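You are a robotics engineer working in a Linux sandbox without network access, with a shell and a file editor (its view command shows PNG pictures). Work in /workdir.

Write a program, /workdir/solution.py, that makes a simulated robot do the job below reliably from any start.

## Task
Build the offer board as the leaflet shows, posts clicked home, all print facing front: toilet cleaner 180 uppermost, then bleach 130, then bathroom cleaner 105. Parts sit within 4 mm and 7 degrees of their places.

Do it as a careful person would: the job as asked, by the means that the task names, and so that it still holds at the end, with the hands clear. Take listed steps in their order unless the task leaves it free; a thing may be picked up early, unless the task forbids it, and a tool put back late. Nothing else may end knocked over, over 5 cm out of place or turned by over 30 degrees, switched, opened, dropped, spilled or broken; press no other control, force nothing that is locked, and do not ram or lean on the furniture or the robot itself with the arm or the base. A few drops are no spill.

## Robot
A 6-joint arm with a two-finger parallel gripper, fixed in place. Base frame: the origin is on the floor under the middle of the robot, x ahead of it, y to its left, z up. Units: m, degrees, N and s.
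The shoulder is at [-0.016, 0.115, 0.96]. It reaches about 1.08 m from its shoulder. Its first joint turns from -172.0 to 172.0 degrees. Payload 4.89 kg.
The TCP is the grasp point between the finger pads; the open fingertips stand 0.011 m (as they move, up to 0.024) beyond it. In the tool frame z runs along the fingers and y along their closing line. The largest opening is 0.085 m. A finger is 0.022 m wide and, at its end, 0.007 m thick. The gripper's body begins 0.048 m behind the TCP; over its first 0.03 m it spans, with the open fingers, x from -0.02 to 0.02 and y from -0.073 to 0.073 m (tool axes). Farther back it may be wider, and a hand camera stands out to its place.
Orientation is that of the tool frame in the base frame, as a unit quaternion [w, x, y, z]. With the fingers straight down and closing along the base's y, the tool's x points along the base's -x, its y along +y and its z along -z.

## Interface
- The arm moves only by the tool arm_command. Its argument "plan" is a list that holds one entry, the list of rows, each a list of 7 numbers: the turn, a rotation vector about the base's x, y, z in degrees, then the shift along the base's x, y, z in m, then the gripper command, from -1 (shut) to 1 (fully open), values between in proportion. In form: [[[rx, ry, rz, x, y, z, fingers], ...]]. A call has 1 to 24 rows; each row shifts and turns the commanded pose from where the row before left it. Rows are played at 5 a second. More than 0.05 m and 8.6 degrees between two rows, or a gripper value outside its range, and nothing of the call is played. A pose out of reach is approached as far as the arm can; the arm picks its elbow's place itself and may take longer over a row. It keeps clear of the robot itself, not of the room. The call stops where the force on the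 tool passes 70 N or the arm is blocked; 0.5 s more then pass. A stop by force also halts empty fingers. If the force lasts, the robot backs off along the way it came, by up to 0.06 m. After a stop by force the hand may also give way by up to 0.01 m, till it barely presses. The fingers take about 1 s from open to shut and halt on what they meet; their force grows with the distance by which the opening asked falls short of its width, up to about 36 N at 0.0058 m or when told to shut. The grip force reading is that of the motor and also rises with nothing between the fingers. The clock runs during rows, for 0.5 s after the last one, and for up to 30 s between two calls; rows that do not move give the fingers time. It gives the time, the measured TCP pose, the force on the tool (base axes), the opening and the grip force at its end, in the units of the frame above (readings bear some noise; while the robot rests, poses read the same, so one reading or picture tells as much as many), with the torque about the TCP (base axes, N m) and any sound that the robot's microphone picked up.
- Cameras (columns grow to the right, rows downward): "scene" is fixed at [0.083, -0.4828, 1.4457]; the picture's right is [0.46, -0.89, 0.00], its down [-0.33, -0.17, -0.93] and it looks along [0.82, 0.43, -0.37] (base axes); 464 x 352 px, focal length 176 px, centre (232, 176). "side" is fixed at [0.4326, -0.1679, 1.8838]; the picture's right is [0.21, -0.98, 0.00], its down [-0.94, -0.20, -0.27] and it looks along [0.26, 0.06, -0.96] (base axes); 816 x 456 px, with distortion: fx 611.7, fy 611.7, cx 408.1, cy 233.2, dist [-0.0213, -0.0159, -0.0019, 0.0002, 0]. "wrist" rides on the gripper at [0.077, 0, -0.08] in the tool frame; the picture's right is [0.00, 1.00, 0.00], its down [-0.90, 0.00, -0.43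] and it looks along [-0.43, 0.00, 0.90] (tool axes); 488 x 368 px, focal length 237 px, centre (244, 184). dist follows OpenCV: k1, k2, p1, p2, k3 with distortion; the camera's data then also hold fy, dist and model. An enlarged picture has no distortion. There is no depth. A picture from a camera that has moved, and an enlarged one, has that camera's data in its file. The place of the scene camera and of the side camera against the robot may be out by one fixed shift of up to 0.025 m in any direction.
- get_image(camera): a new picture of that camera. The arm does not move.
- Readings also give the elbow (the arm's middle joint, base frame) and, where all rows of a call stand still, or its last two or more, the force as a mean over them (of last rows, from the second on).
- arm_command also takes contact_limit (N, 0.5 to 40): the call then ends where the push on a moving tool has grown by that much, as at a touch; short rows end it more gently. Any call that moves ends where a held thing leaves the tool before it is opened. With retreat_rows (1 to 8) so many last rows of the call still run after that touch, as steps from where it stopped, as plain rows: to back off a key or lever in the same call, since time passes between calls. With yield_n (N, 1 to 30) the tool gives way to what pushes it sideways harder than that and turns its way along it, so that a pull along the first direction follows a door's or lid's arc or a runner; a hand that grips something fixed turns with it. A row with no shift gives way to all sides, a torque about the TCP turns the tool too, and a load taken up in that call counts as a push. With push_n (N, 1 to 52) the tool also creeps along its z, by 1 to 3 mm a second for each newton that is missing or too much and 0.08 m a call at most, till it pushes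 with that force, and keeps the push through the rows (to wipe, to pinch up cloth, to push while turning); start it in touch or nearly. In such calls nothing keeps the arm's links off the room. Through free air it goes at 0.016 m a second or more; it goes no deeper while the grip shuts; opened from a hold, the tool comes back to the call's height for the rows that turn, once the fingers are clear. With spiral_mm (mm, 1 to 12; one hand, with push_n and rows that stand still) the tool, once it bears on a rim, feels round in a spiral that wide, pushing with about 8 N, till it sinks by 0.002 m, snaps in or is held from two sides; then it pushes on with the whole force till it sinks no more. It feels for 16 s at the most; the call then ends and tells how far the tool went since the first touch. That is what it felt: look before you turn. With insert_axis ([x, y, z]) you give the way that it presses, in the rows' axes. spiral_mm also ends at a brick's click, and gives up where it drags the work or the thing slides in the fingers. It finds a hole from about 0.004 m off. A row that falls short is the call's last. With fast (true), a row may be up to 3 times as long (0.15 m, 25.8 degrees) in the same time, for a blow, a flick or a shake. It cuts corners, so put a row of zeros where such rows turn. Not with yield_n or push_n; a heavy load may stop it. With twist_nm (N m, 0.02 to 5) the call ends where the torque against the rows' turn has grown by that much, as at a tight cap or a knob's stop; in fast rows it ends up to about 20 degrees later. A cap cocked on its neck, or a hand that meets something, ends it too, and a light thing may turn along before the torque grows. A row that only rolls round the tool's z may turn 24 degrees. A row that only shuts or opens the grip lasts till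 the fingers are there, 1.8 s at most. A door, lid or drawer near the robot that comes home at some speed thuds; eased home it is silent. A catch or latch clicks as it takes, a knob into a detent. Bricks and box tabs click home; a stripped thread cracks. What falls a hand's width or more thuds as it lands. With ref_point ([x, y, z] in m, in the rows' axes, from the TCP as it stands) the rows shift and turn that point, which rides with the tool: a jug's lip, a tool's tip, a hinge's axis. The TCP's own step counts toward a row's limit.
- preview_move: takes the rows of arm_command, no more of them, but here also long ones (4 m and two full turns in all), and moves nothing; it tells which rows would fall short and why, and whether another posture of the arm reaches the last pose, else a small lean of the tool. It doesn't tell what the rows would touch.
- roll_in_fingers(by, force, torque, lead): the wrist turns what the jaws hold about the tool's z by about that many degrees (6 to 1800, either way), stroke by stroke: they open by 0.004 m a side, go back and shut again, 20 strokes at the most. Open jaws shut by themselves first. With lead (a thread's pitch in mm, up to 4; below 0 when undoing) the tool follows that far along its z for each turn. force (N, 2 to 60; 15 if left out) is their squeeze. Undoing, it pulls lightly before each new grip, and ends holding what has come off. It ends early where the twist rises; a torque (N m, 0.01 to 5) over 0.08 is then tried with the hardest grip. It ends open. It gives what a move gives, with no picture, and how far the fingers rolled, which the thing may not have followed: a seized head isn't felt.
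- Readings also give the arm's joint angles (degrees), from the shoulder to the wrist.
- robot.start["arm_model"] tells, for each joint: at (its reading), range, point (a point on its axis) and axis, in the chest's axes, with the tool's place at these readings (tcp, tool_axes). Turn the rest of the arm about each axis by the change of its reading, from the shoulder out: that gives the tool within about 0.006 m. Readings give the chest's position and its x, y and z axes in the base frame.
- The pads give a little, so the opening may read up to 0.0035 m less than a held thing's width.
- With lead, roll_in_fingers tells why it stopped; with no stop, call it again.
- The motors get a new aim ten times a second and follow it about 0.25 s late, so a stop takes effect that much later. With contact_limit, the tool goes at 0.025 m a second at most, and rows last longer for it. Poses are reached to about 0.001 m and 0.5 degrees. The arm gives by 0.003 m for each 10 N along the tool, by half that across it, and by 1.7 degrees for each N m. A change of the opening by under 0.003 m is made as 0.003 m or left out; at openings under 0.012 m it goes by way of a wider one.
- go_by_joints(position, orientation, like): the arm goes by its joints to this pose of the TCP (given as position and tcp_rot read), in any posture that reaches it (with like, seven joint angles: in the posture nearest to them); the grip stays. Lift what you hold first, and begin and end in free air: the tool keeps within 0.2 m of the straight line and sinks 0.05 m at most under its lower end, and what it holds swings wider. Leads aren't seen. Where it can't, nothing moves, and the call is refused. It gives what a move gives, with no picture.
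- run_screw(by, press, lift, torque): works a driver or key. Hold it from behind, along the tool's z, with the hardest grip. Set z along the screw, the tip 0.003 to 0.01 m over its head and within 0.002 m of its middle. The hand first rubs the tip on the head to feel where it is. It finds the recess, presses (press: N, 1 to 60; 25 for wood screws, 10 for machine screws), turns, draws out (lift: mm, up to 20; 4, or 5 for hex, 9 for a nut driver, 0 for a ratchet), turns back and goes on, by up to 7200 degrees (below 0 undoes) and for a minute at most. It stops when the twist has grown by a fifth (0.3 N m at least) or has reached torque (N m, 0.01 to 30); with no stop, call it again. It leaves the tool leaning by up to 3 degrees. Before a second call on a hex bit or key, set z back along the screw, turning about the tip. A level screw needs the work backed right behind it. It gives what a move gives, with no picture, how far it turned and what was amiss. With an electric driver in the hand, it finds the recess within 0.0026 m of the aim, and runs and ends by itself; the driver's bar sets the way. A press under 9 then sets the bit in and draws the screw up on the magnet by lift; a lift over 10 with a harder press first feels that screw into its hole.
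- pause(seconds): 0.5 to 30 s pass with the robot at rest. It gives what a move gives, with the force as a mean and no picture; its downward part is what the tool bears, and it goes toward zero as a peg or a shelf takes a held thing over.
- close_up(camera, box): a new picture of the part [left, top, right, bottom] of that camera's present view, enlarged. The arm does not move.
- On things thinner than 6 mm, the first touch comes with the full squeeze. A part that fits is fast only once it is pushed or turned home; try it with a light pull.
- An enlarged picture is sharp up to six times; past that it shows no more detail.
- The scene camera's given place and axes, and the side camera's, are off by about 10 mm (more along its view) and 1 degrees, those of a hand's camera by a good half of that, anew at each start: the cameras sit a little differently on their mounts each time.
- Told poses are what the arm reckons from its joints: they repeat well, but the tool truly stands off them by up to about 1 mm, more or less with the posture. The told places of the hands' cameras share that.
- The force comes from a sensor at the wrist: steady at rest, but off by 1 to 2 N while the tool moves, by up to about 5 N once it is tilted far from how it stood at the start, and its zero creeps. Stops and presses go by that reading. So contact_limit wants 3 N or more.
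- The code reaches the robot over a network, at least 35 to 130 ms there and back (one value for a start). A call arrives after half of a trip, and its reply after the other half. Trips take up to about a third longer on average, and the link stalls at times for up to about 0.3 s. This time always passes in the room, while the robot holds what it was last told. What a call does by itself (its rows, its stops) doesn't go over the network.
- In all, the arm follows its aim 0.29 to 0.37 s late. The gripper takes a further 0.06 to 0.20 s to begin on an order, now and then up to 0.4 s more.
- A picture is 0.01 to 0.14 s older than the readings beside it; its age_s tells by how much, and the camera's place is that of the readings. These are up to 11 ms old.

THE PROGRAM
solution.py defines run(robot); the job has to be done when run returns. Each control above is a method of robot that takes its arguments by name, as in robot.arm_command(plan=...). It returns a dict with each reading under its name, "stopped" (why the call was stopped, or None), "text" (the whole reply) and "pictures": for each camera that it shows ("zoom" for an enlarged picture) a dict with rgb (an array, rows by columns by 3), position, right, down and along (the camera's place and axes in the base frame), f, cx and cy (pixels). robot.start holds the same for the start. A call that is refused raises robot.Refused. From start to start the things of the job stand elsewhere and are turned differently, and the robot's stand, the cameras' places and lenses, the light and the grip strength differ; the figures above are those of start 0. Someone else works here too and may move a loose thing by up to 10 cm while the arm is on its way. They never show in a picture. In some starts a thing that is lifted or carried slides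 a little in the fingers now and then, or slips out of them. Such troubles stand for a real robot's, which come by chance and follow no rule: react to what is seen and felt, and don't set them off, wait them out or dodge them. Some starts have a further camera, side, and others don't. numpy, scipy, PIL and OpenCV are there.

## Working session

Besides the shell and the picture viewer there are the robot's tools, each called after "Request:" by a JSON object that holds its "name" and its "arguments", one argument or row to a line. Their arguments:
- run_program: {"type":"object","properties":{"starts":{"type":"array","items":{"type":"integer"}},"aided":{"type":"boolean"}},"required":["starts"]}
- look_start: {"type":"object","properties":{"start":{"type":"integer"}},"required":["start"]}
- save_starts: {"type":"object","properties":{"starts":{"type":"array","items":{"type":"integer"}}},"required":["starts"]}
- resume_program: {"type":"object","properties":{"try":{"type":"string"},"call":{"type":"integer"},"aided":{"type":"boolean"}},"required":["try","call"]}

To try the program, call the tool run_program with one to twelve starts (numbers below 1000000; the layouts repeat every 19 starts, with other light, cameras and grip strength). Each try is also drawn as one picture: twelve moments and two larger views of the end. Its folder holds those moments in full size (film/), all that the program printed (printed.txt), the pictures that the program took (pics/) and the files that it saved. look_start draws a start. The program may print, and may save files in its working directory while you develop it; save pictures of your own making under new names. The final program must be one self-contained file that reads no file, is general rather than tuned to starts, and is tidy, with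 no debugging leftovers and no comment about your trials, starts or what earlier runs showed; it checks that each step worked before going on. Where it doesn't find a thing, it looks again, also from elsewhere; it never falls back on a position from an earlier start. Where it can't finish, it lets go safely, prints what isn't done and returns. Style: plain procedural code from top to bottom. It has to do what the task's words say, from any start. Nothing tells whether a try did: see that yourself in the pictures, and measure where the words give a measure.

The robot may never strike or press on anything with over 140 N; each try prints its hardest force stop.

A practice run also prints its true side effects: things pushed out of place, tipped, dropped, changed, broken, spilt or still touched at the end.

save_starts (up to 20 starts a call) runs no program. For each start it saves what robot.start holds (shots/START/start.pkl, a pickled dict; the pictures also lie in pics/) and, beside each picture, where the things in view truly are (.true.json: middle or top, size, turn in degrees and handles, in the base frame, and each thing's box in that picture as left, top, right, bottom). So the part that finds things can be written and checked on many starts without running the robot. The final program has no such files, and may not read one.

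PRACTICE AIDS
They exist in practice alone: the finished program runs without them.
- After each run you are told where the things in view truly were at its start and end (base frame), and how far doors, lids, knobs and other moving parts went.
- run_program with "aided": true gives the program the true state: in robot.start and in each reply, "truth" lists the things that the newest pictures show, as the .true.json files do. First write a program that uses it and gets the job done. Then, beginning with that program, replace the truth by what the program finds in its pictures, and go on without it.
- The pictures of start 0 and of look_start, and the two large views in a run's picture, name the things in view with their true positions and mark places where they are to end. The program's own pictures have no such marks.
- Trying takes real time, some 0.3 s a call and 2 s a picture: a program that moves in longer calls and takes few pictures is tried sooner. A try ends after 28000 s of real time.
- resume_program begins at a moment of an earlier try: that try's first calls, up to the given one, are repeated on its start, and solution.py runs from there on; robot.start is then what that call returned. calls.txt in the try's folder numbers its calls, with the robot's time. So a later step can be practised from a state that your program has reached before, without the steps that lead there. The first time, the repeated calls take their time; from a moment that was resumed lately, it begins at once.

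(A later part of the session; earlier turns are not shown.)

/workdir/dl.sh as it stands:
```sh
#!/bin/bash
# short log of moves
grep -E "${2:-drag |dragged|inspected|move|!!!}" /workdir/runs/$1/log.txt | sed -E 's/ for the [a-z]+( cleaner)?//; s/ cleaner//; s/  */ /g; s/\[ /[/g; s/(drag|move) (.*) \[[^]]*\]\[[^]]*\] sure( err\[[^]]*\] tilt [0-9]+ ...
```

```bash
cd /workdir && cat src/10_head.py src/20_shapes.py src/25_world.py src/30_arm.py
```

```text
"""Builds the offer board of the leaflet: posts, three priced panels, header, caps and star.

Every part is found and measured with the wrist camera, by fitting its known shape to the
pictures. Poses are 4 x 4 matrices. A part's own axes are those it has in the finished board
(x to the back, y to the left, z up), with the origin in the middle of its lower edge.
"""
from contextlib import suppress
from functools import cache
from itertools import groupby, islice, product
from types import SimpleNamespace

import cv2
import numpy as np
from scipy.ndimage import gaussian_filter1d, map_coordinates
from scipy.optimize import least_squares
from scipy.spatial.transform import Rotation

job = SimpleNamespace(random=np.random.default_rng(0))


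class Setback(Exception):
    """A step did not work; the text says why."""


class Missing(Setback):
    """A part was looked for everywhere, in vain."""


# ---------------------------------------------------------------- poses and boxes

def shift(x=0.0, y=0.0, z=0.0):
    pose = np.eye(4)
    pose[:3, 3] = x, y, z
    return pose


def turn(x=0.0, y=0.0, z=0.0):
    """The pose of a rotation vector in degrees."""
    pose = np.eye(4)
    pose[:3, :3] = Rotation.from_rotvec([x, y, z], degrees=True).as_matrix()
    return pose


def inverse(pose):
    return np.linalg.inv(pose)


def apply(pose, points):
    return np.asarray(points) @ pose[:3, :3].T + pose[:3, 3]


def turn_between(a, b):
    """The rotation vector (degrees, base axes) that takes pose a to pose b."""
    return Rotation.from_matrix(b[:3, :3] @ a[:3, :3].T).as_rotvec(degrees=True)


def distance(a, b):
    return float(np.linalg.norm(a[:3, 3] - b[:3, 3]))


def angle(a, b):
    return float(np.linalg.norm(turn_between(a, b)))


def nudged(pose, step):
    """The pose moved in its own axes by three shifts (m) and three turns (rad)."""
    return pose @ shift(*step[:3]) @ turn(*np.degrees(step[3:]))


def box(x0, x1, y0, y1, z0, z1):
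    """A set of one box. Each box is a 3 x 5 array: its axes, its middle, its half sizes."""
    low, high = np.array([x0, y0, z0]), np.array([x1, y1, z1])
    return np.c_[np.eye(3), (low + high) / 2, np.abs(high - low) / 2][None]


def joined(*sets):
    return np.concatenate([np.zeros((0, 3, 5)), *sets])


def placed(pose, boxes):
    boxes = boxes.copy()
    boxes[:, :, :4] = pose[:3, :3] @ boxes[:, :, :4]
    boxes[:, :, 3] += pose[:3, 3]
    return boxes


def corners(boxes):
    signs = np.array([[x, y, z] for x in (-1, 1) for y in (-1, 1) for z in (-1, 1)])
    return np.einsum("nij,nkj->nki", boxes[:, :, :3], signs * boxes[:, None, :, 4]) + boxes[:, None, :, 3]


def gap(first, second, limit=0.03):
    """The least distance between two sets of boxes, up to the limit; below 0 they overlap."""
    reach = [np.einsum("nij,nj->ni", np.abs(s[:, :, :3]), s[:, :, 4]) for s in (first, second)]
    apart = np.abs(first[:, None, :, 3] - second[None, :, :, 3]) - reach[0][:, None] - reach[1][None]
    i, j = np.nonzero(apart.max(2) < limit)
    if not len(i):
        return limit
    a, b = first[i], second[j]
    axes_a, axes_b = a[:, :, :3].transpose(0, 2, 1), b[:, :, :3].transpose(0, 2, 1)
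    crossed = np.cross(axes_a[:, :, None], axes_b[:, None]).reshape(-1, 9, 3)
    crossed /= np.maximum(np.linalg.norm(crossed, axis=2, keepdims=True), 1e-6)
    axes = np.concatenate([axes_a, axes_b, crossed], 1)
    free = np.abs(axes @ (a[:, :, 3:4] - b[:, :, 3:4]))
    for s in (a, b):
        free -= np.abs(axes @ s[:, :, :3]) @ s[:, :, 4:]
    free[np.linalg.norm(axes, axis=2) < 0.5] = -1.0
    return min(limit, float(free.max(1).min()))


def hidden(eye, points, boxes):
    """Which of the points some box hides from the eye."""
    start = np.einsum("nij,ni->nj", boxes[:, :, :3], eye - boxes[:, :, 3])[:, None]
    way = (points - eye) @ boxes[:, :, :3]
    way[np.abs(way) < 1e-9] = 1e-9
    half = np.maximum(boxes[:, None, :, 4] - 0.0002, 0)
    a, b = (-half - start) / way, (half - start) / way
    enter, leave = np.minimum(a, b).max(2), np.maximum(a, b).min(2)
    return ((enter < leave) & (enter < 1) & (leave > 0)).any(0)


# ---------------------------------------------------------------- the kit

def outline(points):
    points = np.array(points, float)
    return np.stack([points, np.roll(points, -1, 0)], 1)


def level_outline(half_x, half_y, z, x=0.0, y=0.0):
    return outline([(x + i * half_x, y + j * half_y, z) for i, j in ((-1, -1), (1, -1), (1, 1), (-1, 1))])


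def box_edges(boxes):
    pairs = [(i, i | bit) for i in range(8) for bit in (1, 2, 4) if not i & bit]
    return corners(boxes)[:, pairs].reshape(-1, 2, 3)


def shape(boxes, *edges):
    """Solid boxes, which hide and collide, and the edges that show in pictures."""
    points = corners(boxes).reshape(-1, 3)
    return SimpleNamespace(boxes=boxes, edges=np.concatenate(edges), middle=(points.min(0) + points.max(0)) / 2,
                           size=np.linalg.norm(np.ptp(points, axis=0)))


OFFERS = [("bathroom cleaner", "orange", "105"), ("bleach", "blue", "130"), ("toilet cleaner", "teal", "180")]
POST_Y = (0.111, -0.111)
POST_LENGTH = 0.2155
SOCKET_DEPTH = 0.015
PANEL_HEIGHT = 0.05
SLOT_X, SLOT_Y = -0.0206, (-0.002, -0.036, -0.070)
LEDGE_TOP, SLOT_FLOOR = 0.010, 0.003
HEADER_TOP, STAR_DEPTH = 0.053, 0.012
CAP_DEPTH = 0.01


def base_shape():
    """The base, with its origin on top, midway between the sockets."""
    slab = box(-0.05, 0.04, -0.14, 0.14, -0.0195, 0)
    stripe = outline([(-0.0502, 0.1355 * i, z) for i, z in ((-1, -0.0037), (1, -0.0037), (1, -0.0167), (-1, -0.0167))])
    return shape(slab, box_edges(slab), stripe, *[level_outline(0.0093, 0.0133, 0, y=y) for y in POST_Y])


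def post_shape():
    bar = box(-0.008, 0.008, -0.012, 0.012, 0, POST_LENGTH)
    grooves = box_edges(box(-0.0023, 0.0023, -0.012, 0.012, 0.02, POST_LENGTH - 0.005))
    return shape(bar, [e for e in box_edges(bar) if e[:, 2].min() < 0.1],
                 [e for e in grooves if e[0, 2] != e[1, 2]], level_outline(0.0028, 0.0011, POST_LENGTH),
                 *[level_outline(0.00165, 0.012, POST_LENGTH, x=x) for x in (-0.00635, 0.00635)])


def panel_shape():
    boxes = joined(box(-0.002, 0.002, -0.1075, 0.1075, 0, PANEL_HEIGHT),
                   box(-0.028, -0.002, -0.092, 0.092, 0, LEDGE_TOP))
    return shape(boxes, box_edges(boxes), *[level_outline(0.0035, 0.0147, LEDGE_TOP, SLOT_X, y) for y in SLOT_Y])


def header_shape():
    boxes = joined(box(-0.002, 0.002, -0.1075, 0.1075, 0, 0.04), box(-0.007, 0.007, -0.016, 0.016, 0.039, HEADER_TOP))
    return shape(boxes, box_edges(boxes), level_outline(0.0035, 0.0095, HEADER_TOP))


def tile_shape():
    plate = box(-0.002, 0.002, -0.013, 0.013, 0, 0.04)
    return shape(plate, box_edges(plate))


def cap_shape():
    block = box(-0.012, 0.012, -0.016, 0.016, 0, 0.016)
    return shape(block, box_edges(block), level_outline(0.0095, 0.0135, 0))


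def star_shape():
    square = box(-0.002, 0.002, -0.0208, 0.0208, -0.0208, 0.0208)
    boxes = joined(*[placed(shift(z=0.044) @ turn(x=a), square) for a in (15, 45, 75)],
                   box(-0.002, 0.002, -0.008, 0.008, 0, 0.03))
    rim = [((0.024 if k % 2 else 0.03) * np.sin(k * np.pi / 12),
            0.044 + (0.024 if k % 2 else 0.03) * np.cos(k * np.pi / 12)) for k in range(-10, 11)]
    rim += [(0.008, 0.0205), (0.008, 0.0), (-0.008, 0.0), (-0.008, 0.0205)]
    return shape(boxes, *[outline([(x, y, z) for y, z in rim]) for x in (-0.002, 0.002)],
                 [[(-0.002, y, z), (0.002, y, z)] for y, z in rim])


SHAPES = {"base": base_shape(), "post": post_shape(), "panel": panel_shape(), "header": header_shape(),
          "tile": tile_shape(), "cap": cap_shape(), "star": star_shape()}
# The turns that lay each kind on a side, and those that leave its outline the same.
RESTS = {"post": [turn(), turn(y=90), turn(x=90)], "panel": [turn(), turn(y=90), turn(y=-123)],
         "header": [turn(), turn(y=83), turn(y=97)], "tile": [turn(), turn(y=90), turn(x=90)],
         "cap": [turn(), turn(y=90), turn(x=90)], "star": [turn(), turn(y=90)]}
FLIPS = [turn(x=180), turn(y=180), turn(z=180)]
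LOOKALIKES = {"post": FLIPS[:1], "cap": FLIPS[:1], "header": FLIPS[2:], "star": FLIPS[2:], "tile": FLIPS, "panel": FLIPS}
# The printed field on the front of a part: half its width, its lower and its upper end.
PRINT_FIELDS = {"tile": (0.0115, 0.01, 0.038), "header": (0.08, 0.012, 0.032), "star": (0.019, 0.036, 0.052)}
DIGITS = dict(zip("01234578", np.array([[[dot == "#" for dot in cell] for cell in row.split()] for row in """
    ...####... ...####... ...####... ...####... .....###.. .#######.. .########. ...####...
    ..######.. ...####... ..######.. ..######.. ....####.. .#######.. .########. ..######..
    .###..###. ....###... .###..###. ..##..###. ....####.. .###...... ......##.. .###..###.
    .##....##. ....###... ..#...###. ......###. ...#####.. .###...... ......##.. .###..###.
    .##....##. ....###... ......###. .....###.. ..###.##.. .#######.. .....###.. ..######..
    .##....##. ....###... .....###.. ....####.. ..##..##.. .########. .....##... ..######..
    .##....##. ....###... .....###.. ....####.. .###..##.. .###..###. ....###... .###..###.
    .##....##. ....###... ....###... ......###. ####.####. ......###. ....##.... .###..###.
    .###..###. ....###... ..####.... ..#...###. #########. ..#...###. ...###.... .###..###.
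    .########. ....###... .######... .###..###. .########. .########. ...###.... .########.
    ..######.. ....###... .########. ..######.. ......##.. ..######.. ...##..... ..######..
    ...####... ....###... .########. ...####... ......##.. ...####... ...##..... ...####...
    """.strip().splitlines()], np.float32).transpose(1, 0, 2)))


# ---------------------------------------------------------------- what stands where

# The table, the tray and its holders, in axes that lie on top of the base as it comes on the tray.
TRAY_TOP, TABLE_TOP = -0.022, -0.031
TABLE = box(-0.237, 0.5, -0.6, 0.62, -0.1, TABLE_TOP)
TRAY = joined(box(-0.2, 0.12, -0.41, 0.41, TABLE_TOP, TRAY_TOP), box(-0.185, -0.049, -0.385, -0.16, TRAY_TOP, -0.013),
              box(-0.162, -0.138, -0.025, 0.025, TRAY_TOP, -0.013), box(0.066, 0.094, 0.17, 0.4, TRAY_TOP, -0.012),
              box(0.035, 0.085, -0.3475, -0.1975, TRAY_TOP, -0.005))
# Room that the arm keeps out of: the cloths and the leaflet behind the tray, and beyond the table's ends.
KEEP_OUT = joined(box(0.17, 0.5, -0.6, 0.6, -0.031, 0.05),
                  placed(shift(0.165, 0, -0.031) @ turn(y=24), box(0, 0.2, -0.56, -0.07, 0, 0.31)),
                  box(-0.9, 0.5, -0.9, -0.595, -0.1, 1), box(-0.237, 0.5, 0.72, 0.9, -0.1, 0.3))
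# Where a post may stand while it is not known where it is.
POST_ROOM = box(-0.02, 0.09, -0.35, 0.14, 0, 0.215)
HOLDERS = {"post": [shift(0.06, y, -0.02) for y in (-0.225, -0.32)],
           "tile": [shift(x, y, -0.02) for x in (-0.165, -0.117, -0.069) for y in (-0.185, -0.243, -0.301, -0.359)],
           "header": [shift(0.08, 0.285, -0.02)], "star": [shift(-0.15, 0, -0.02)], "panel": [], "cap": []}
# The slots in the holders: half their sizes in x and y, and their depth.
HOLDER_SLOTS = {"post": (0.0082, 0.0122, 0.015), "tile": (0.0021, 0.0135, 0.007), "header": (0.0021, 0.108, 0.008),
                "star": (0.0021, 0.0085, 0.007)}


def new_part(name, kind, colour, parent=None, seat=None, entry=0.0, digit=None):
    """A part ends at its seat in the parent's axes, which lies by entry under where it first touches."""
    part = SimpleNamespace(name=name, kind=kind, colour=colour, shape=SHAPES[kind], parent=parent, seat=seat,
                           entry=entry, digit=digit, pose=None, last_seen=None, sure=False, home=False,
                           clicked=False)
    job.parts.append(part)
    return part


def list_parts():
    """The base, the parts in the order of the leaflet, and the spare figures."""
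    job.parts = []
    base = job.base = new_part("base", "base", "dark")
    posts = [new_part(f"{side} post", "post", "grey", base, shift(0, y, -SOCKET_DEPTH), SOCKET_DEPTH)
             for side, y in zip(("left", "right"), POST_Y)]
    post_top = POST_LENGTH - SOCKET_DEPTH
    for row, (name, colour, price) in enumerate(OFFERS):
        level = row * PANEL_HEIGHT
        panel = new_part(f"{name} panel", "panel", colour, base, shift(z=level), post_top - level)
        for digit, y in zip(price, SLOT_Y):
            new_part(f"figure {digit} for the {name}", "tile", "white", panel, shift(SLOT_X, y, SLOT_FLOOR),
                     LEDGE_TOP - SLOT_FLOOR, digit)
    level = len(OFFERS) * PANEL_HEIGHT
    header = new_part("header", "header", "yellow", base, shift(z=level), post_top - level)
    for post in posts:
        new_part(f"cap of the {post.name}", "cap", "dark", post, shift(z=POST_LENGTH - CAP_DEPTH), CAP_DEPTH)
    new_part("star", "star", "red", header, shift(z=HEADER_TOP - STAR_DEPTH), STAR_DEPTH)
    for digit in DIGITS:
        if not any(digit in price for _, _, price in OFFERS):
            new_part(f"spare figure {digit}", "tile", "white", digit=digit)


def move_part(part, pose):
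    """Corrects the pose of a part, and that of all that is built onto it."""
    for child in job.parts:
        if child.parent is part and child.home:
            move_part(child, pose @ inverse(part.pose) @ child.pose)
    part.pose = pose


def lose(part, pose):
    part.pose, part.last_seen, part.sure, part.home = None, middle_of(part, pose), False, False
    if part.kind == "post":
        job.unexplored = joined(job.unexplored, POST_ROOM)


def ancestors(part):
    return [part.parent, *ancestors(part.parent)] if part.parent else []


def goal_of(part):
    parent = part.parent
    return (parent.pose if parent.home else goal_of(parent)) @ part.seat


def middle_of(part, pose):
    return apply(pose, part.shape.middle)


def points_of(part, pose):
    return corners(placed(pose, part.shape.boxes)).reshape(-1, 3)


def known_parts(*but):
    """All parts that have been found, but for these and the one in the hand."""
    return [part for part in job.parts if part.pose is not None and not any(part is p for p in (job.held, *but))]


def part_boxes(*but):
    return joined(*[placed(part.pose, part.shape.boxes) for part in known_parts(*but)])


def floors():
    """The level things on which a part can lie."""
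    base = [] if job.base.pose is None else [placed(job.base.pose, job.base.shape.boxes)]
    return joined(placed(job.tray, TABLE), placed(job.tray, TRAY), *base)


def solids(*but):
    return joined(placed(job.tray, joined(TABLE, TRAY)), part_boxes(*but))


def obstacles(*but):
    return joined(solids(*but), placed(job.tray, joined(KEEP_OUT, job.unexplored)))


def level_at(points):
    """The height of the floor under each point."""
    level = np.full(points.shape[:-1], floors()[0, 2, 3] + TABLE[0, 2, 4])
    for floor in floors():
        over = np.all(np.abs((points - floor[:, 3]) @ floor[:, :2]) < floor[:2, 4], -1)
        level = np.where(over, np.maximum(level, floor[2, 3] + floor[2, 4]), level)
    return level
# ---------------------------------------------------------------- the arm and the hand

SHOULDER = np.array([0.06, 0.0, 0.96])
UPPER_ARM, FOREARM, WRIST_SIDE, WRIST_LINK, WRIST_TO_TCP = 0.425, 0.392, 0.134, 0.1, 0.242
JOINT_LOW = np.radians([-100, -45, 10, -20, 25, -170])
JOINT_HIGH = np.radians([100, 100, 155, 262, 155, 170])
FULL_OPENING = 0.085
UP = np.array([0.0, 0.0, 1.0])
DOWNWARD = turn(y=180)


def joints_for(tool):
    """The joint angles (rad, elbow up) that give this tool pose, or None if it is out of reach."""
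    wrist = tool[:3, 3] - WRIST_TO_TCP * tool[:3, 2] - SHOULDER
    radius = np.hypot(wrist[0], wrist[1])
    if radius < 0.2:
        return None
    pan = np.arctan2(wrist[1], wrist[0]) - np.arcsin(WRIST_SIDE / radius)
    ahead, left = np.array([np.cos(pan), np.sin(pan), 0]), np.array([-np.sin(pan), np.cos(pan), 0])
    forward, sideways, upward = tool[:3, 2] @ ahead, tool[:3, 2] @ left, tool[2, 2]
    slope = np.arctan2(-forward, -upward)
    link = np.cos(slope) * ahead - np.sin(slope) * UP
    out, high = (wrist - WRIST_LINK * link) @ ahead, (wrist - WRIST_LINK * link)[2]
    bend = (out ** 2 + high ** 2 - UPPER_ARM ** 2 - FOREARM ** 2) / (2 * UPPER_ARM * FOREARM)
    if abs(bend) > 1:
        return None
    elbow = np.arccos(bend)
    lift = np.arctan2(out, high) - np.arctan2(FOREARM * np.sin(elbow), UPPER_ARM + FOREARM * bend)
    roll = np.arctan2(tool[:3, 1] @ link, -tool[:3, 0] @ link)
    joints = np.array([pan, lift, elbow, lift + elbow - slope, np.arccos(sideways), roll])
    return joints if np.all(joints > JOINT_LOW) and np.all(joints < JOINT_HIGH) else None


def arm_frames(joints):
    """Frames at the elbow, at the forearm's end and at the wrist's middle, and the tool's pose."""
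    pan, lift, elbow, wrist, swing, roll = np.degrees(joints)
    at_elbow = shift(*SHOULDER) @ turn(z=pan) @ turn(y=lift) @ shift(z=UPPER_ARM) @ turn(y=elbow)
    at_end = at_elbow @ shift(z=FOREARM) @ turn(y=-wrist)
    at_wrist = at_end @ shift(WRIST_LINK, WRIST_SIDE) @ turn(x=90 - swing)
    return at_elbow, at_end, at_wrist, at_wrist @ shift(z=-WRIST_TO_TCP) @ DOWNWARD @ turn(z=roll)


def fingertip(opening):
    """How far the fingertips stand beyond the TCP."""
    return np.sqrt(0.057 ** 2 - (opening / 2 - 0.0057) ** 2) - 0.033


def hand_boxes(opening):
    """Fingers, linkage, body and camera of the hand in the tool frame; the two pads come first."""
    half, tip = opening / 2, fingertip(opening)
    links = [(0.011, 0.007, 0.038, 0.0), (0.008, 0.0132, 0.04, 0.007), (0.017, 0.017, 0.056, 0.036),
             (0.012, 0.032, 0.056, 0.040)]
    fingers = [box(-x, x, side * half, side * (half + y), tip - back, tip - front)
               for x, y, back, front in links for side in (-1, 1)]
    wide = 0.052 + half * 0.52
    return joined(*fingers, box(-0.02, 0.02, -wide, wide, -0.06, tip - 0.056),
                  box(-0.02, 0.02, -0.069, 0.069, -0.108, -0.052),
                  box(-0.04, 0.04, -0.021, 0.021, -0.2, -0.088), box(-0.021, 0.021, -0.04, 0.04, -0.2, -0.088),
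                  box(-0.032, 0.032, -0.032, 0.032, -0.2, -0.088), box(-0.048, 0, -0.01, 0.01, -0.19, -0.17),
                  box(-0.064, -0.03, -0.02, 0.02, -0.135, -0.078),
                  box(0.062, 0.103, -0.019, 0.019, -0.128, -0.081), box(0.03, 0.07, -0.01, 0.01, -0.142, -0.11))


STAND = box(-0.2, 0.19, -0.15, 0.15, 0, 1.0)
FOREARM_BOX = box(-0.04, 0.04, -0.033, 0.047, 0.0, FOREARM)
WRIST_BOXES = box(-0.042, 0.042, -0.055, 0.18, -0.042, 0.042), box(-0.11, 0.042, -0.042, 0.042, -0.06, 0.06)


def robot_boxes(tool, hand):
    """The boxes of the hand and of the outer arm at a tool pose, or None if it is out of reach."""
    joints = joints_for(tool)
    if joints is None:
        return None
    at_elbow, at_end, at_wrist, _ = arm_frames(joints)
    hand, forearm = placed(tool, hand), placed(at_elbow, FOREARM_BOX)
    wrist = joined(placed(at_end, WRIST_BOXES[0]), placed(at_wrist, WRIST_BOXES[1]))
    if joints[3] > np.pi and min(gap(hand, forearm), gap(joined(forearm, wrist), STAND)) < 0.008:
        return None
    return joined(hand, forearm, wrist)


def clearance(tools, hand, obstacles):
    """The least gap between the robot and the obstacles over these tool poses; -1 if out of reach."""
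    sets = [robot_boxes(tool, hand) for tool in tools]
    return -1.0 if any(s is None for s in sets) else gap(joined(*sets), obstacles)


# ---------------------------------------------------------------- moving

def note(reply):
    """Keeps the readings of a reply."""
    w, x, y, z = reply["tcp_rot"]
    job.tool = shift(*reply["position"])
    job.tool[:3, :3] = Rotation.from_quat([x, y, z, w]).as_matrix()
    job.force = np.array(reply.get("mean force", reply["force"]))
    job.opening = reply["grip_width"]
    job.clicked |= any(word in reply["text"].partition("heard:")[2] for word in ("snap", "click"))
    if job.held and job.opening < 0.4 * job.move.grip.width:
        part, job.held, job.aim = job.held, None, job.tool
        lose(part, job.tool @ job.in_hand)
        raise Setback("it slipped out of the fingers")


def play(tools, rest=0, **options):
    """Moves the commanded pose through these tool poses, a row each. False if it was stopped."""
    fingers = float(np.clip(2 * job.asked_opening / FULL_OPENING - 1, -1, 1))
    tools = [job.aim, *tools]
    tools += [tools[-1]] * rest
    for first in range(0, len(tools) - 1, 24):
        batch = tools[first:first + 25]
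        rows = [[*turn_between(a, b).tolist(), *(b[:3, 3] - a[:3, 3]).tolist(), fingers]
                for a, b in zip(batch, batch[1:])]
        reply = job.robot.arm_command(plan=[rows], **options)
        note(reply)
        if reply["stopped"] or "out of reach" in reply["text"]:
            job.aim = job.tool
            if "on the row's line" in reply["text"]:
                way = [pose for a, b in zip(batch, batch[1:]) for pose in line(a, b, 0.0002)]
                job.aim = min(way, key=lambda pose: distance(pose, job.tool))
            return False
        job.aim = batch[-1]
    return True


def line(a, b, step=0.02):
    """Tool poses on the straight way from a (left out) to b."""
    count = int(np.ceil(max(distance(a, b) / step, angle(a, b) / min(7.0, step * 500), 1) - 1e-6))
    rotation, poses = turn_between(a, b), []
    for share in np.arange(1, count + 1) / count:
        pose = turn(*rotation * share) @ a
        pose[:3, 3] = a[:3, 3] + share * (b[:3, 3] - a[:3, 3])
        poses.append(pose)
    return poses


def swing(a, b):
    """Tool poses from a (left out) to b with the joints turning evenly, starting and ending gently."""
    start, end = joints_for(a), joints_for(b)
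    if start is None or end is None:
        return None
    count = int(max(distance(a, b) / 0.03, angle(a, b) / 5.5)) + 2
    while True:
        shares = np.linspace(0, 1, count + 1)[1:]
        shares -= 0.6 * np.sin(2 * np.pi * shares) / (2 * np.pi)
        poses = [arm_frames(start + share * (end - start))[3] for share in shares]
        if all(distance(p, q) < 0.048 and angle(p, q) < 8.4 for p, q in zip([a] + poses, poses)):
            return poses
        count += 1 + count // 8


def set_fingers(opening):
    job.asked_opening = opening
    play([], rest=3)
```

```bash
cd /workdir && ./dl.sh 052 "inspected|move|!!!|drag|touched" | head -40
```

```text
grep: /workdir/runs/052/log.txt: No such file or directory
```

```bash
cd /workdir && cat src/35_route.py src/40_fit.py src/45_calibrate.py
```

```text
def lifted(tool, height):
    """The tool pose raised, and drawn back toward the robot if reach demands it."""
    inward = np.r_[SHOULDER[:2] - tool[:2, 3], 0]
    for back in np.arange(0, 0.2, 0.02):
        pose = shift(*(inward / np.linalg.norm(inward) * back + height * UP)) @ tool
        if joints_for(pose) is not None:
            return pose
    return tool


def in_lane(tool, lane):
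    """The tool pose drawn forward to a lane that runs along the front of the board."""
    behind = apply(inverse(job.tray), tool[:3, 3])[0] - lane
    return shift(*-max(behind, 0) * job.tray[:3, 0]) @ tool


def room_along(stops, hand, things, step):
    """The least gap to the things on straight ways between these tool poses."""
    return clearance([pose for a, b in zip(stops, stops[1:]) for pose in line(a, b, step)], hand, things)


def room_needed(end, hand, things):
    """The gap to keep next to an end of a way: little less than there is at that end."""
    return np.clip(clearance([end], hand, things) - 0.001, 0.002, 0.012)


def arch(start, goal, hand, things):
    """Tool poses on the lowest way clear of the things: up, across and down. None if there is none."""
    tight = [room_needed(end, hand, things) for end in (start, goal)]
    for (roomy, least), level in product(((0.029, 0.018), (0.012, 0.01)), np.arange(0.0, 0.42, 0.02)):
        top = min(start[2, 3], goal[2, 3]) + level
        first, last = [lifted(end, max(top - end[2, 3], 0)) for end in (start, goal)]
        if (clearance([first, last], hand, things) < least
                or room_along([start, first], hand, things, 0.005) < tight[0]
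                or room_along([last, goal], hand, things, 0.005) < tight[1]):
            continue
        for lane in (1.0, -0.11, -0.15) if job.held else (1.0,):
            stops = [first, in_lane(first, lane), in_lane(last, lane), last]
            legs = [[b] if np.allclose(a, b) else swing(a, b) for a, b in zip(stops, stops[1:])]
            if None in legs:
                continue
            across = sum(legs, [])
            midway = [pose for pose in across if min(distance(pose, first), distance(pose, last)) > 0.06]
            if clearance(midway, hand, things) >= roomy and room_along(across, hand, things, 0.015) >= least - 0.002:
                return line(start, first, 0.025) + across + line(last, goal, 0.025)
    return None


def edged_out(stops, hand, things):
    """The stops with one more: the best of some random short steps toward more room and height."""
    end, normal = stops[-1], job.random.normal
    steps = [shift(*normal(0, 0.02, 3)) @ end @ turn(*normal(0, 4, 3)) for _ in range(50)]
    steps.sort(key=lambda step: -clearance([step], hand, things) - 0.3 * step[2, 3])
    tight = room_needed(end, hand, things)
    return stops + [next((step for step in steps if room_along([end, step], hand, things, 0.004) >= tight), end)]


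def route(start, goal, hand, things):
    """Tool poses from start to goal, edging out of tight spots at either end. None if there is no way."""
    out, into = [start], [goal]
    for _ in range(12 if joints_for(goal) is not None else 0):
        path = arch(out[-1], into[-1], hand, things)
        if path is not None:
            first, last = ([pose for a, b in zip(stops, stops[1:]) for pose in line(a, b)] for stops in (out, into[::-1]))
            return first + path + last
        out, into = edged_out(out, hand, things), edged_out(into, hand, things)
    return None


def carried_boxes():
    """The hand and what it holds, the latter also as low as it may slide."""
    hand = joined(hand_boxes(job.opening), hand_boxes(job.asked_opening)[:9])
    if job.held is None:
        return hand
    sunk = shift(*job.tool[2, :3] * -0.012) @ job.in_hand
    return joined(hand, placed(job.in_hand, job.held.shape.boxes), placed(sunk, job.held.shape.boxes))


def travel(goal):
    """Takes the hand through free air to the goal, feeling its way where it passes near things."""
    hand, things = carried_boxes(), obstacles()
    path = route(job.aim, goal, hand, things)
    if path is None:
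        raise Setback("there is no free way for the arm")
    near = [clearance([pose], hand, things) < 0.016 for pose in [job.aim] + path]
    steps = [(near[k] or near[k + 1], pose) for k, pose in enumerate(path)]
    for guarded, group in groupby(steps, key=lambda step: step[0]):
        if not play([pose for _, pose in group], rest=1, **({"contact_limit": 10} if guarded else {})):
            raise Setback("the arm was stopped on its way")
    if distance(job.aim, job.tool) > 0.0025 or angle(job.aim, job.tool) > 1:
        job.aim = job.tool
        feel_to(goal, 10)


def feel_to(goal, limit):
    """A straight move that must meet nothing before its end."""
    if not play(line(job.aim, goal, 0.005), rest=1, contact_limit=limit) and distance(job.tool, goal) > 0.003:
        raise Setback("the hand met something")


def drawn_back(tool, by):
    """The tool pose clear of a part that was let go: straight up if the fingers point down."""
    steep = tool[2, 2] < -0.8 and abs(tool[2, 1]) < 0.3
    return shift(z=by) @ tool if steep else tool @ shift(z=-by)


def get_clear(least):
    """Lifts what is held, or draws the empty hand back, at least so far and on into free air."""
    hand, things = carried_boxes(), obstacles()
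    ends = [shift(z=by) @ job.aim if job.held else drawn_back(job.aim, by) for by in np.arange(least, 0.27, 0.01)]
    feel_to(next((end for end in ends if clearance([end], hand, things) > 0.005), ends[0]), 25)


def viewpoint(target, yaw, slope, span, offset=12):
    """The tool pose whose camera sees the target from this far, along this heading and slope."""
    eye = apply(shift(*target) @ turn(z=yaw) @ turn(y=-slope), span * UP)
    axes = turn(z=yaw) @ turn(y=offset - slope) @ DOWNWARD
    return shift(*(eye - apply(axes, job.mount[:3, 3]))) @ axes


# ---------------------------------------------------------------- pictures and fitting shapes to them

def camera_pose(picture):
    pose = shift(*picture["position"])
    pose[:3, :3] = Rotation.from_matrix(np.c_[picture["right"], picture["down"], picture["along"]]).as_matrix()
    return pose


def as_view(picture):
    """A wrist picture with the tool pose and the finger opening at which it was taken."""
    rgb = np.asarray(picture["rgb"])
    tool = camera_pose(picture) @ inverse(job.told_mount)
    tool[:3, 3] = job.tool[:3, 3]
    return SimpleNamespace(rgb=rgb, image=np.sqrt(rgb.astype(np.float32) * 255), f=picture["f"], tool=tool,
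                           centre=np.array([picture["cx"] - 0.5, picture["cy"] - 0.5]), opening=job.opening)


def project(view, points, mount=None):
    """Pixels and depths of points."""
    local = apply(inverse(view.tool @ (job.mount if mount is None else mount)), points)
    return view.centre + view.f * local[..., :2] / np.maximum(local[..., 2:], 0.01), local[..., 2]


def eye_of(view):
    return (view.tool @ job.mount)[:3, 3]


def on_level(view, pixels, z):
    """Where the rays of these pixels meet a level plane."""
    flat = (np.asarray(pixels) - view.centre) / view.f
    rays = np.concatenate([flat, np.ones_like(flat[..., :1])], -1) @ (view.tool @ job.mount)[:3, :3].T
    return eye_of(view) + rays * (z - eye_of(view)[2]) / np.minimum(rays[..., 2:], -0.01)


def in_picture(view, pixels, border=0):
    return np.all((pixels >= border) & (pixels <= np.array(view.rgb.shape[1::-1]) - 1 - border), -1)


def snap(points=None, margin=0.01):
    """A wrist picture, enlarged to the part of it that holds the points."""
    height, width = job.lens.rgb.shape[:2]
    size = np.array([width, height], float)
    low, span = np.zeros(2), size
    if points is not None:
        job.lens.tool = job.tool
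        pixels, depths = project(job.lens, np.reshape(points, (-1, 3)))
        pad = job.lens.f * margin / np.maximum(depths, 0.05)[:, None]
        first, last = np.clip((pixels - pad).min(0), 0, size), np.clip((pixels + pad).max(0), 0, size)
        span = size * np.clip(((last - first) / size).max(), 1 / 6, 1)
        low = np.clip((first + last - span) / 2, 0, size - span)
    reply = job.robot.close_up(camera="wrist", box=[*low.tolist(), *(low + span).tolist()])
    return as_view(reply["pictures"]["zoom"])


def edge_points(model, pose, view, blockers):
    """Points (in the part's axes) on the edges that show, their picture normals and their weights."""
    depth = max(project(view, apply(pose, model.middle))[1], 0.08)
    ways = model.edges[:, 1] - model.edges[:, 0]
    counts = np.clip(np.linalg.norm(ways, axis=1) * view.f / depth / 7, 3, 150).astype(int)
    edge = np.repeat(np.arange(len(counts)), counts)
    shares = np.concatenate([(np.arange(n) + 1) / (n + 1) for n in counts])
    points = model.edges[edge, 0] + shares[:, None] * ways[edge]
    world = apply(pose, points)
    pixels, depths = project(view, world)
    along = project(view, apply(pose, points + 1e-3 * ways[edge]))[0] - pixels
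    length = np.linalg.norm(along, axis=1)
    keep = np.nonzero(in_picture(view, pixels, 5) & (depths > 0.03) & (length > 0.005))[0]
    solids = joined(placed(pose, model.boxes), blockers, placed(view.tool, hand_boxes(view.opening)[:-2]))
    keep = keep[~hidden(eye_of(view), world[keep], solids)]
    keep = keep[::1 + len(keep) // 450]
    normals = along[keep, ::-1] * (-1, 1) / length[keep, None]
    per_edge = np.bincount(edge[keep], minlength=len(counts))[edge[keep]]
    return points[keep], normals, per_edge ** -0.5


def colour_steps(view, pixels, normals, reach):
    """The offsets (px) and strengths (0 to 1) of the clearest colour steps along each normal."""
    offsets = np.arange(-reach - 3, reach + 4, dtype=np.float32)
    tangents = normals[:, ::-1] * (1, -1)
    profile = 0
    for side in (-2, -1, 0, 1, 2):
        grid = ((pixels + side * tangents)[:, None] + offsets[:, None] * normals[:, None]).astype(np.float32)
        profile = profile + cv2.remap(view.image, grid, None, cv2.INTER_LINEAR, borderMode=cv2.BORDER_REPLICATE) / 5
    slope = np.linalg.norm(gaussian_filter1d(profile, 0.9, axis=1, order=1), axis=2)
    noise = max(np.percentile(slope, 25), 0.25)
    before, here, after = slope[:, 2:-4], slope[:, 3:-3], slope[:, 4:-2]
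    peaks = np.where((here > before) & (here >= after), np.maximum(here - 2.5 * noise, 0), 0)
    places = offsets[3:-3] + 0.5 * (before - after) / np.minimum(before - 2 * here + after, -1e-6)
    best = np.argsort(-peaks, axis=1)[:, :7]
    peaks = np.take_along_axis(peaks, best, 1)
    return np.take_along_axis(places, best, 1), peaks / (peaks + 2.5 * noise + 0.5)


def fit_shape(model, pose, views, doubt, blockers=joined(), pivot=None):
    """Moves a shape till its edges lie on the colour steps of the views.

    doubt holds the expected errors of the pose: three shifts (mm) and three turns (degrees) about
    the pivot frame, by default level at the part's middle. The result has the pose, the share of
    the shown edges that found a step (support) and the matches for each view.
    """
    pivot = shift(*apply(pose, model.middle)) if pivot is None else pivot
    sigma = np.r_[np.array(doubt[:3]) / 1000, np.radians(doubt[3:])]
    held_at = inverse(pivot) @ pose
    random, state = np.random.default_rng(0), np.zeros(6)
    result = SimpleNamespace(pose=pose, support=0.0, weight=0.0, evidence=0.0, matches=[])
    for breadth, tries in ((1.0, 400), (0.3, 60), (0.05, 1)):
        pose = nudged(pivot, state * sigma) @ held_at
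        rows, sampled = [], []
        for view in views:
            points, normals, weights = edge_points(model, pose, view, blockers)
            if len(points) < 3:
                continue
            pixels, depths = project(view, apply(pose, points))
            moved = [apply(nudged(pivot, (state + 0.01 * e) * sigma) @ held_at, points) for e in np.eye(6)]
            slopes = ((project(view, np.array(moved))[0] - pixels) * normals).sum(2).T / 0.01
            spread = np.linalg.norm(slopes, axis=1) * breadth
            reach = int(np.clip(2.5 * np.percentile(spread, 90) + 4, 6, 60))
            blur = np.maximum(0.8, (0.00015 if len(views) > 1 else 0.00005) * view.f / depths)
            rows.append((slopes, weights, blur, spread, *colour_steps(view, pixels, normals, reach)))
            sampled.append((view, points, pixels, normals))
        if not rows:
            return result
        slopes, weights, blur, spread, places, strengths = map(np.concatenate, zip(*rows))
        steps = random.normal(size=(tries, 6)) * breadth * np.linspace(0, 1.3, tries)[:, None]
        for k, loose in enumerate((0.3, 0.2, 0.12, 0.07, 0.04, 0.02, 0.01, 0, 0, 0)):
            width = blur + loose * spread
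            misses = places - (steps @ slopes.T)[:, :, None]
            fits = strengths * np.exp(-0.5 * (misses / width[:, None]) ** 2)
            nearest = fits.argmax(2)[:, :, None]
            fits, misses = np.take_along_axis(fits, nearest, 2)[..., 0], np.take_along_axis(misses, nearest, 2)[..., 0]
            scores = fits @ weights - 0.5 * ((state + steps) ** 2).sum(1)
            order = np.argsort(-scores)[:max(1, len(steps) * 2 // 3) if k > 1 else None]
            steps, fits, misses = steps[order], fits[order], misses[order]
            pull = (fits * weights / width ** 2)[:, :, None] * slopes
            normal = pull.transpose(0, 2, 1) @ slopes + np.eye(6)
            steps = steps + np.linalg.solve(normal, ((pull * misses[:, :, None]).sum(1) - state - steps)[..., None])[..., 0]
        state = state + steps[0]
    result.pose = nudged(pivot, state * sigma) @ held_at
    result.support, result.weight = float(fits[0] @ weights / weights.sum()), float(weights.sum())
    result.evidence = (result.support - 0.3) * result.weight
    found = misses[0] + slopes @ steps[0]
    for view, points, pixels, normals in sampled:
        count = len(points)
        good = fits[0, :count] > 0.3
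        result.matches.append((view, points[good], (pixels + found[:count, None] * normals)[good], normals[good]))
        found, fits = found[count:], fits[:, count:]
    return result


def best_fit(model, seeds, views, doubt, blockers=joined()):
    """The best of the fits from several first guesses, fitted once more."""
    best = max((fit_shape(model, seed, views, doubt, blockers) for seed in seeds), key=lambda fit: fit.evidence)
    return fit_shape(model, best.pose, views, np.minimum(doubt, 2), blockers)


def calibrate(base, views):
    """Finds the base's pose and the camera's true seat on the hand from views on all sides."""
    told, start, state = job.told_mount, levelled(base), np.zeros(12)
    sigma = np.array([0.05] * 3 + [0.0001, 0.0001, 0.1] + [0.006] * 3 + [0.012] * 3)
    for doubt in ((8, 8, 8, 1, 1, 2), (2, 2, 2, 0.3, 0.3, 0.5), (0.7, 0.7, 0.7, 0.2, 0.2, 0.2)):
        fits = [fit_shape(SHAPES["base"], base, [view], doubt) for view in views]
        matches = [match for fit in fits for match in fit.matches]

        def misses(state):
            pose, mount = nudged(start, state[:6]), nudged(told, state[6:])
            return np.concatenate([state / sigma] + [
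                ((project(view, apply(pose, points), mount)[0] - pixels) * normals).sum(1)
                for view, points, pixels, normals in matches])

        state = least_squares(misses, state, loss="soft_l1", x_scale=sigma).x
        base, job.mount = nudged(start, state[:6]), nudged(told, state[6:])
    return base, float(np.median([fit.support for fit in fits]))
```

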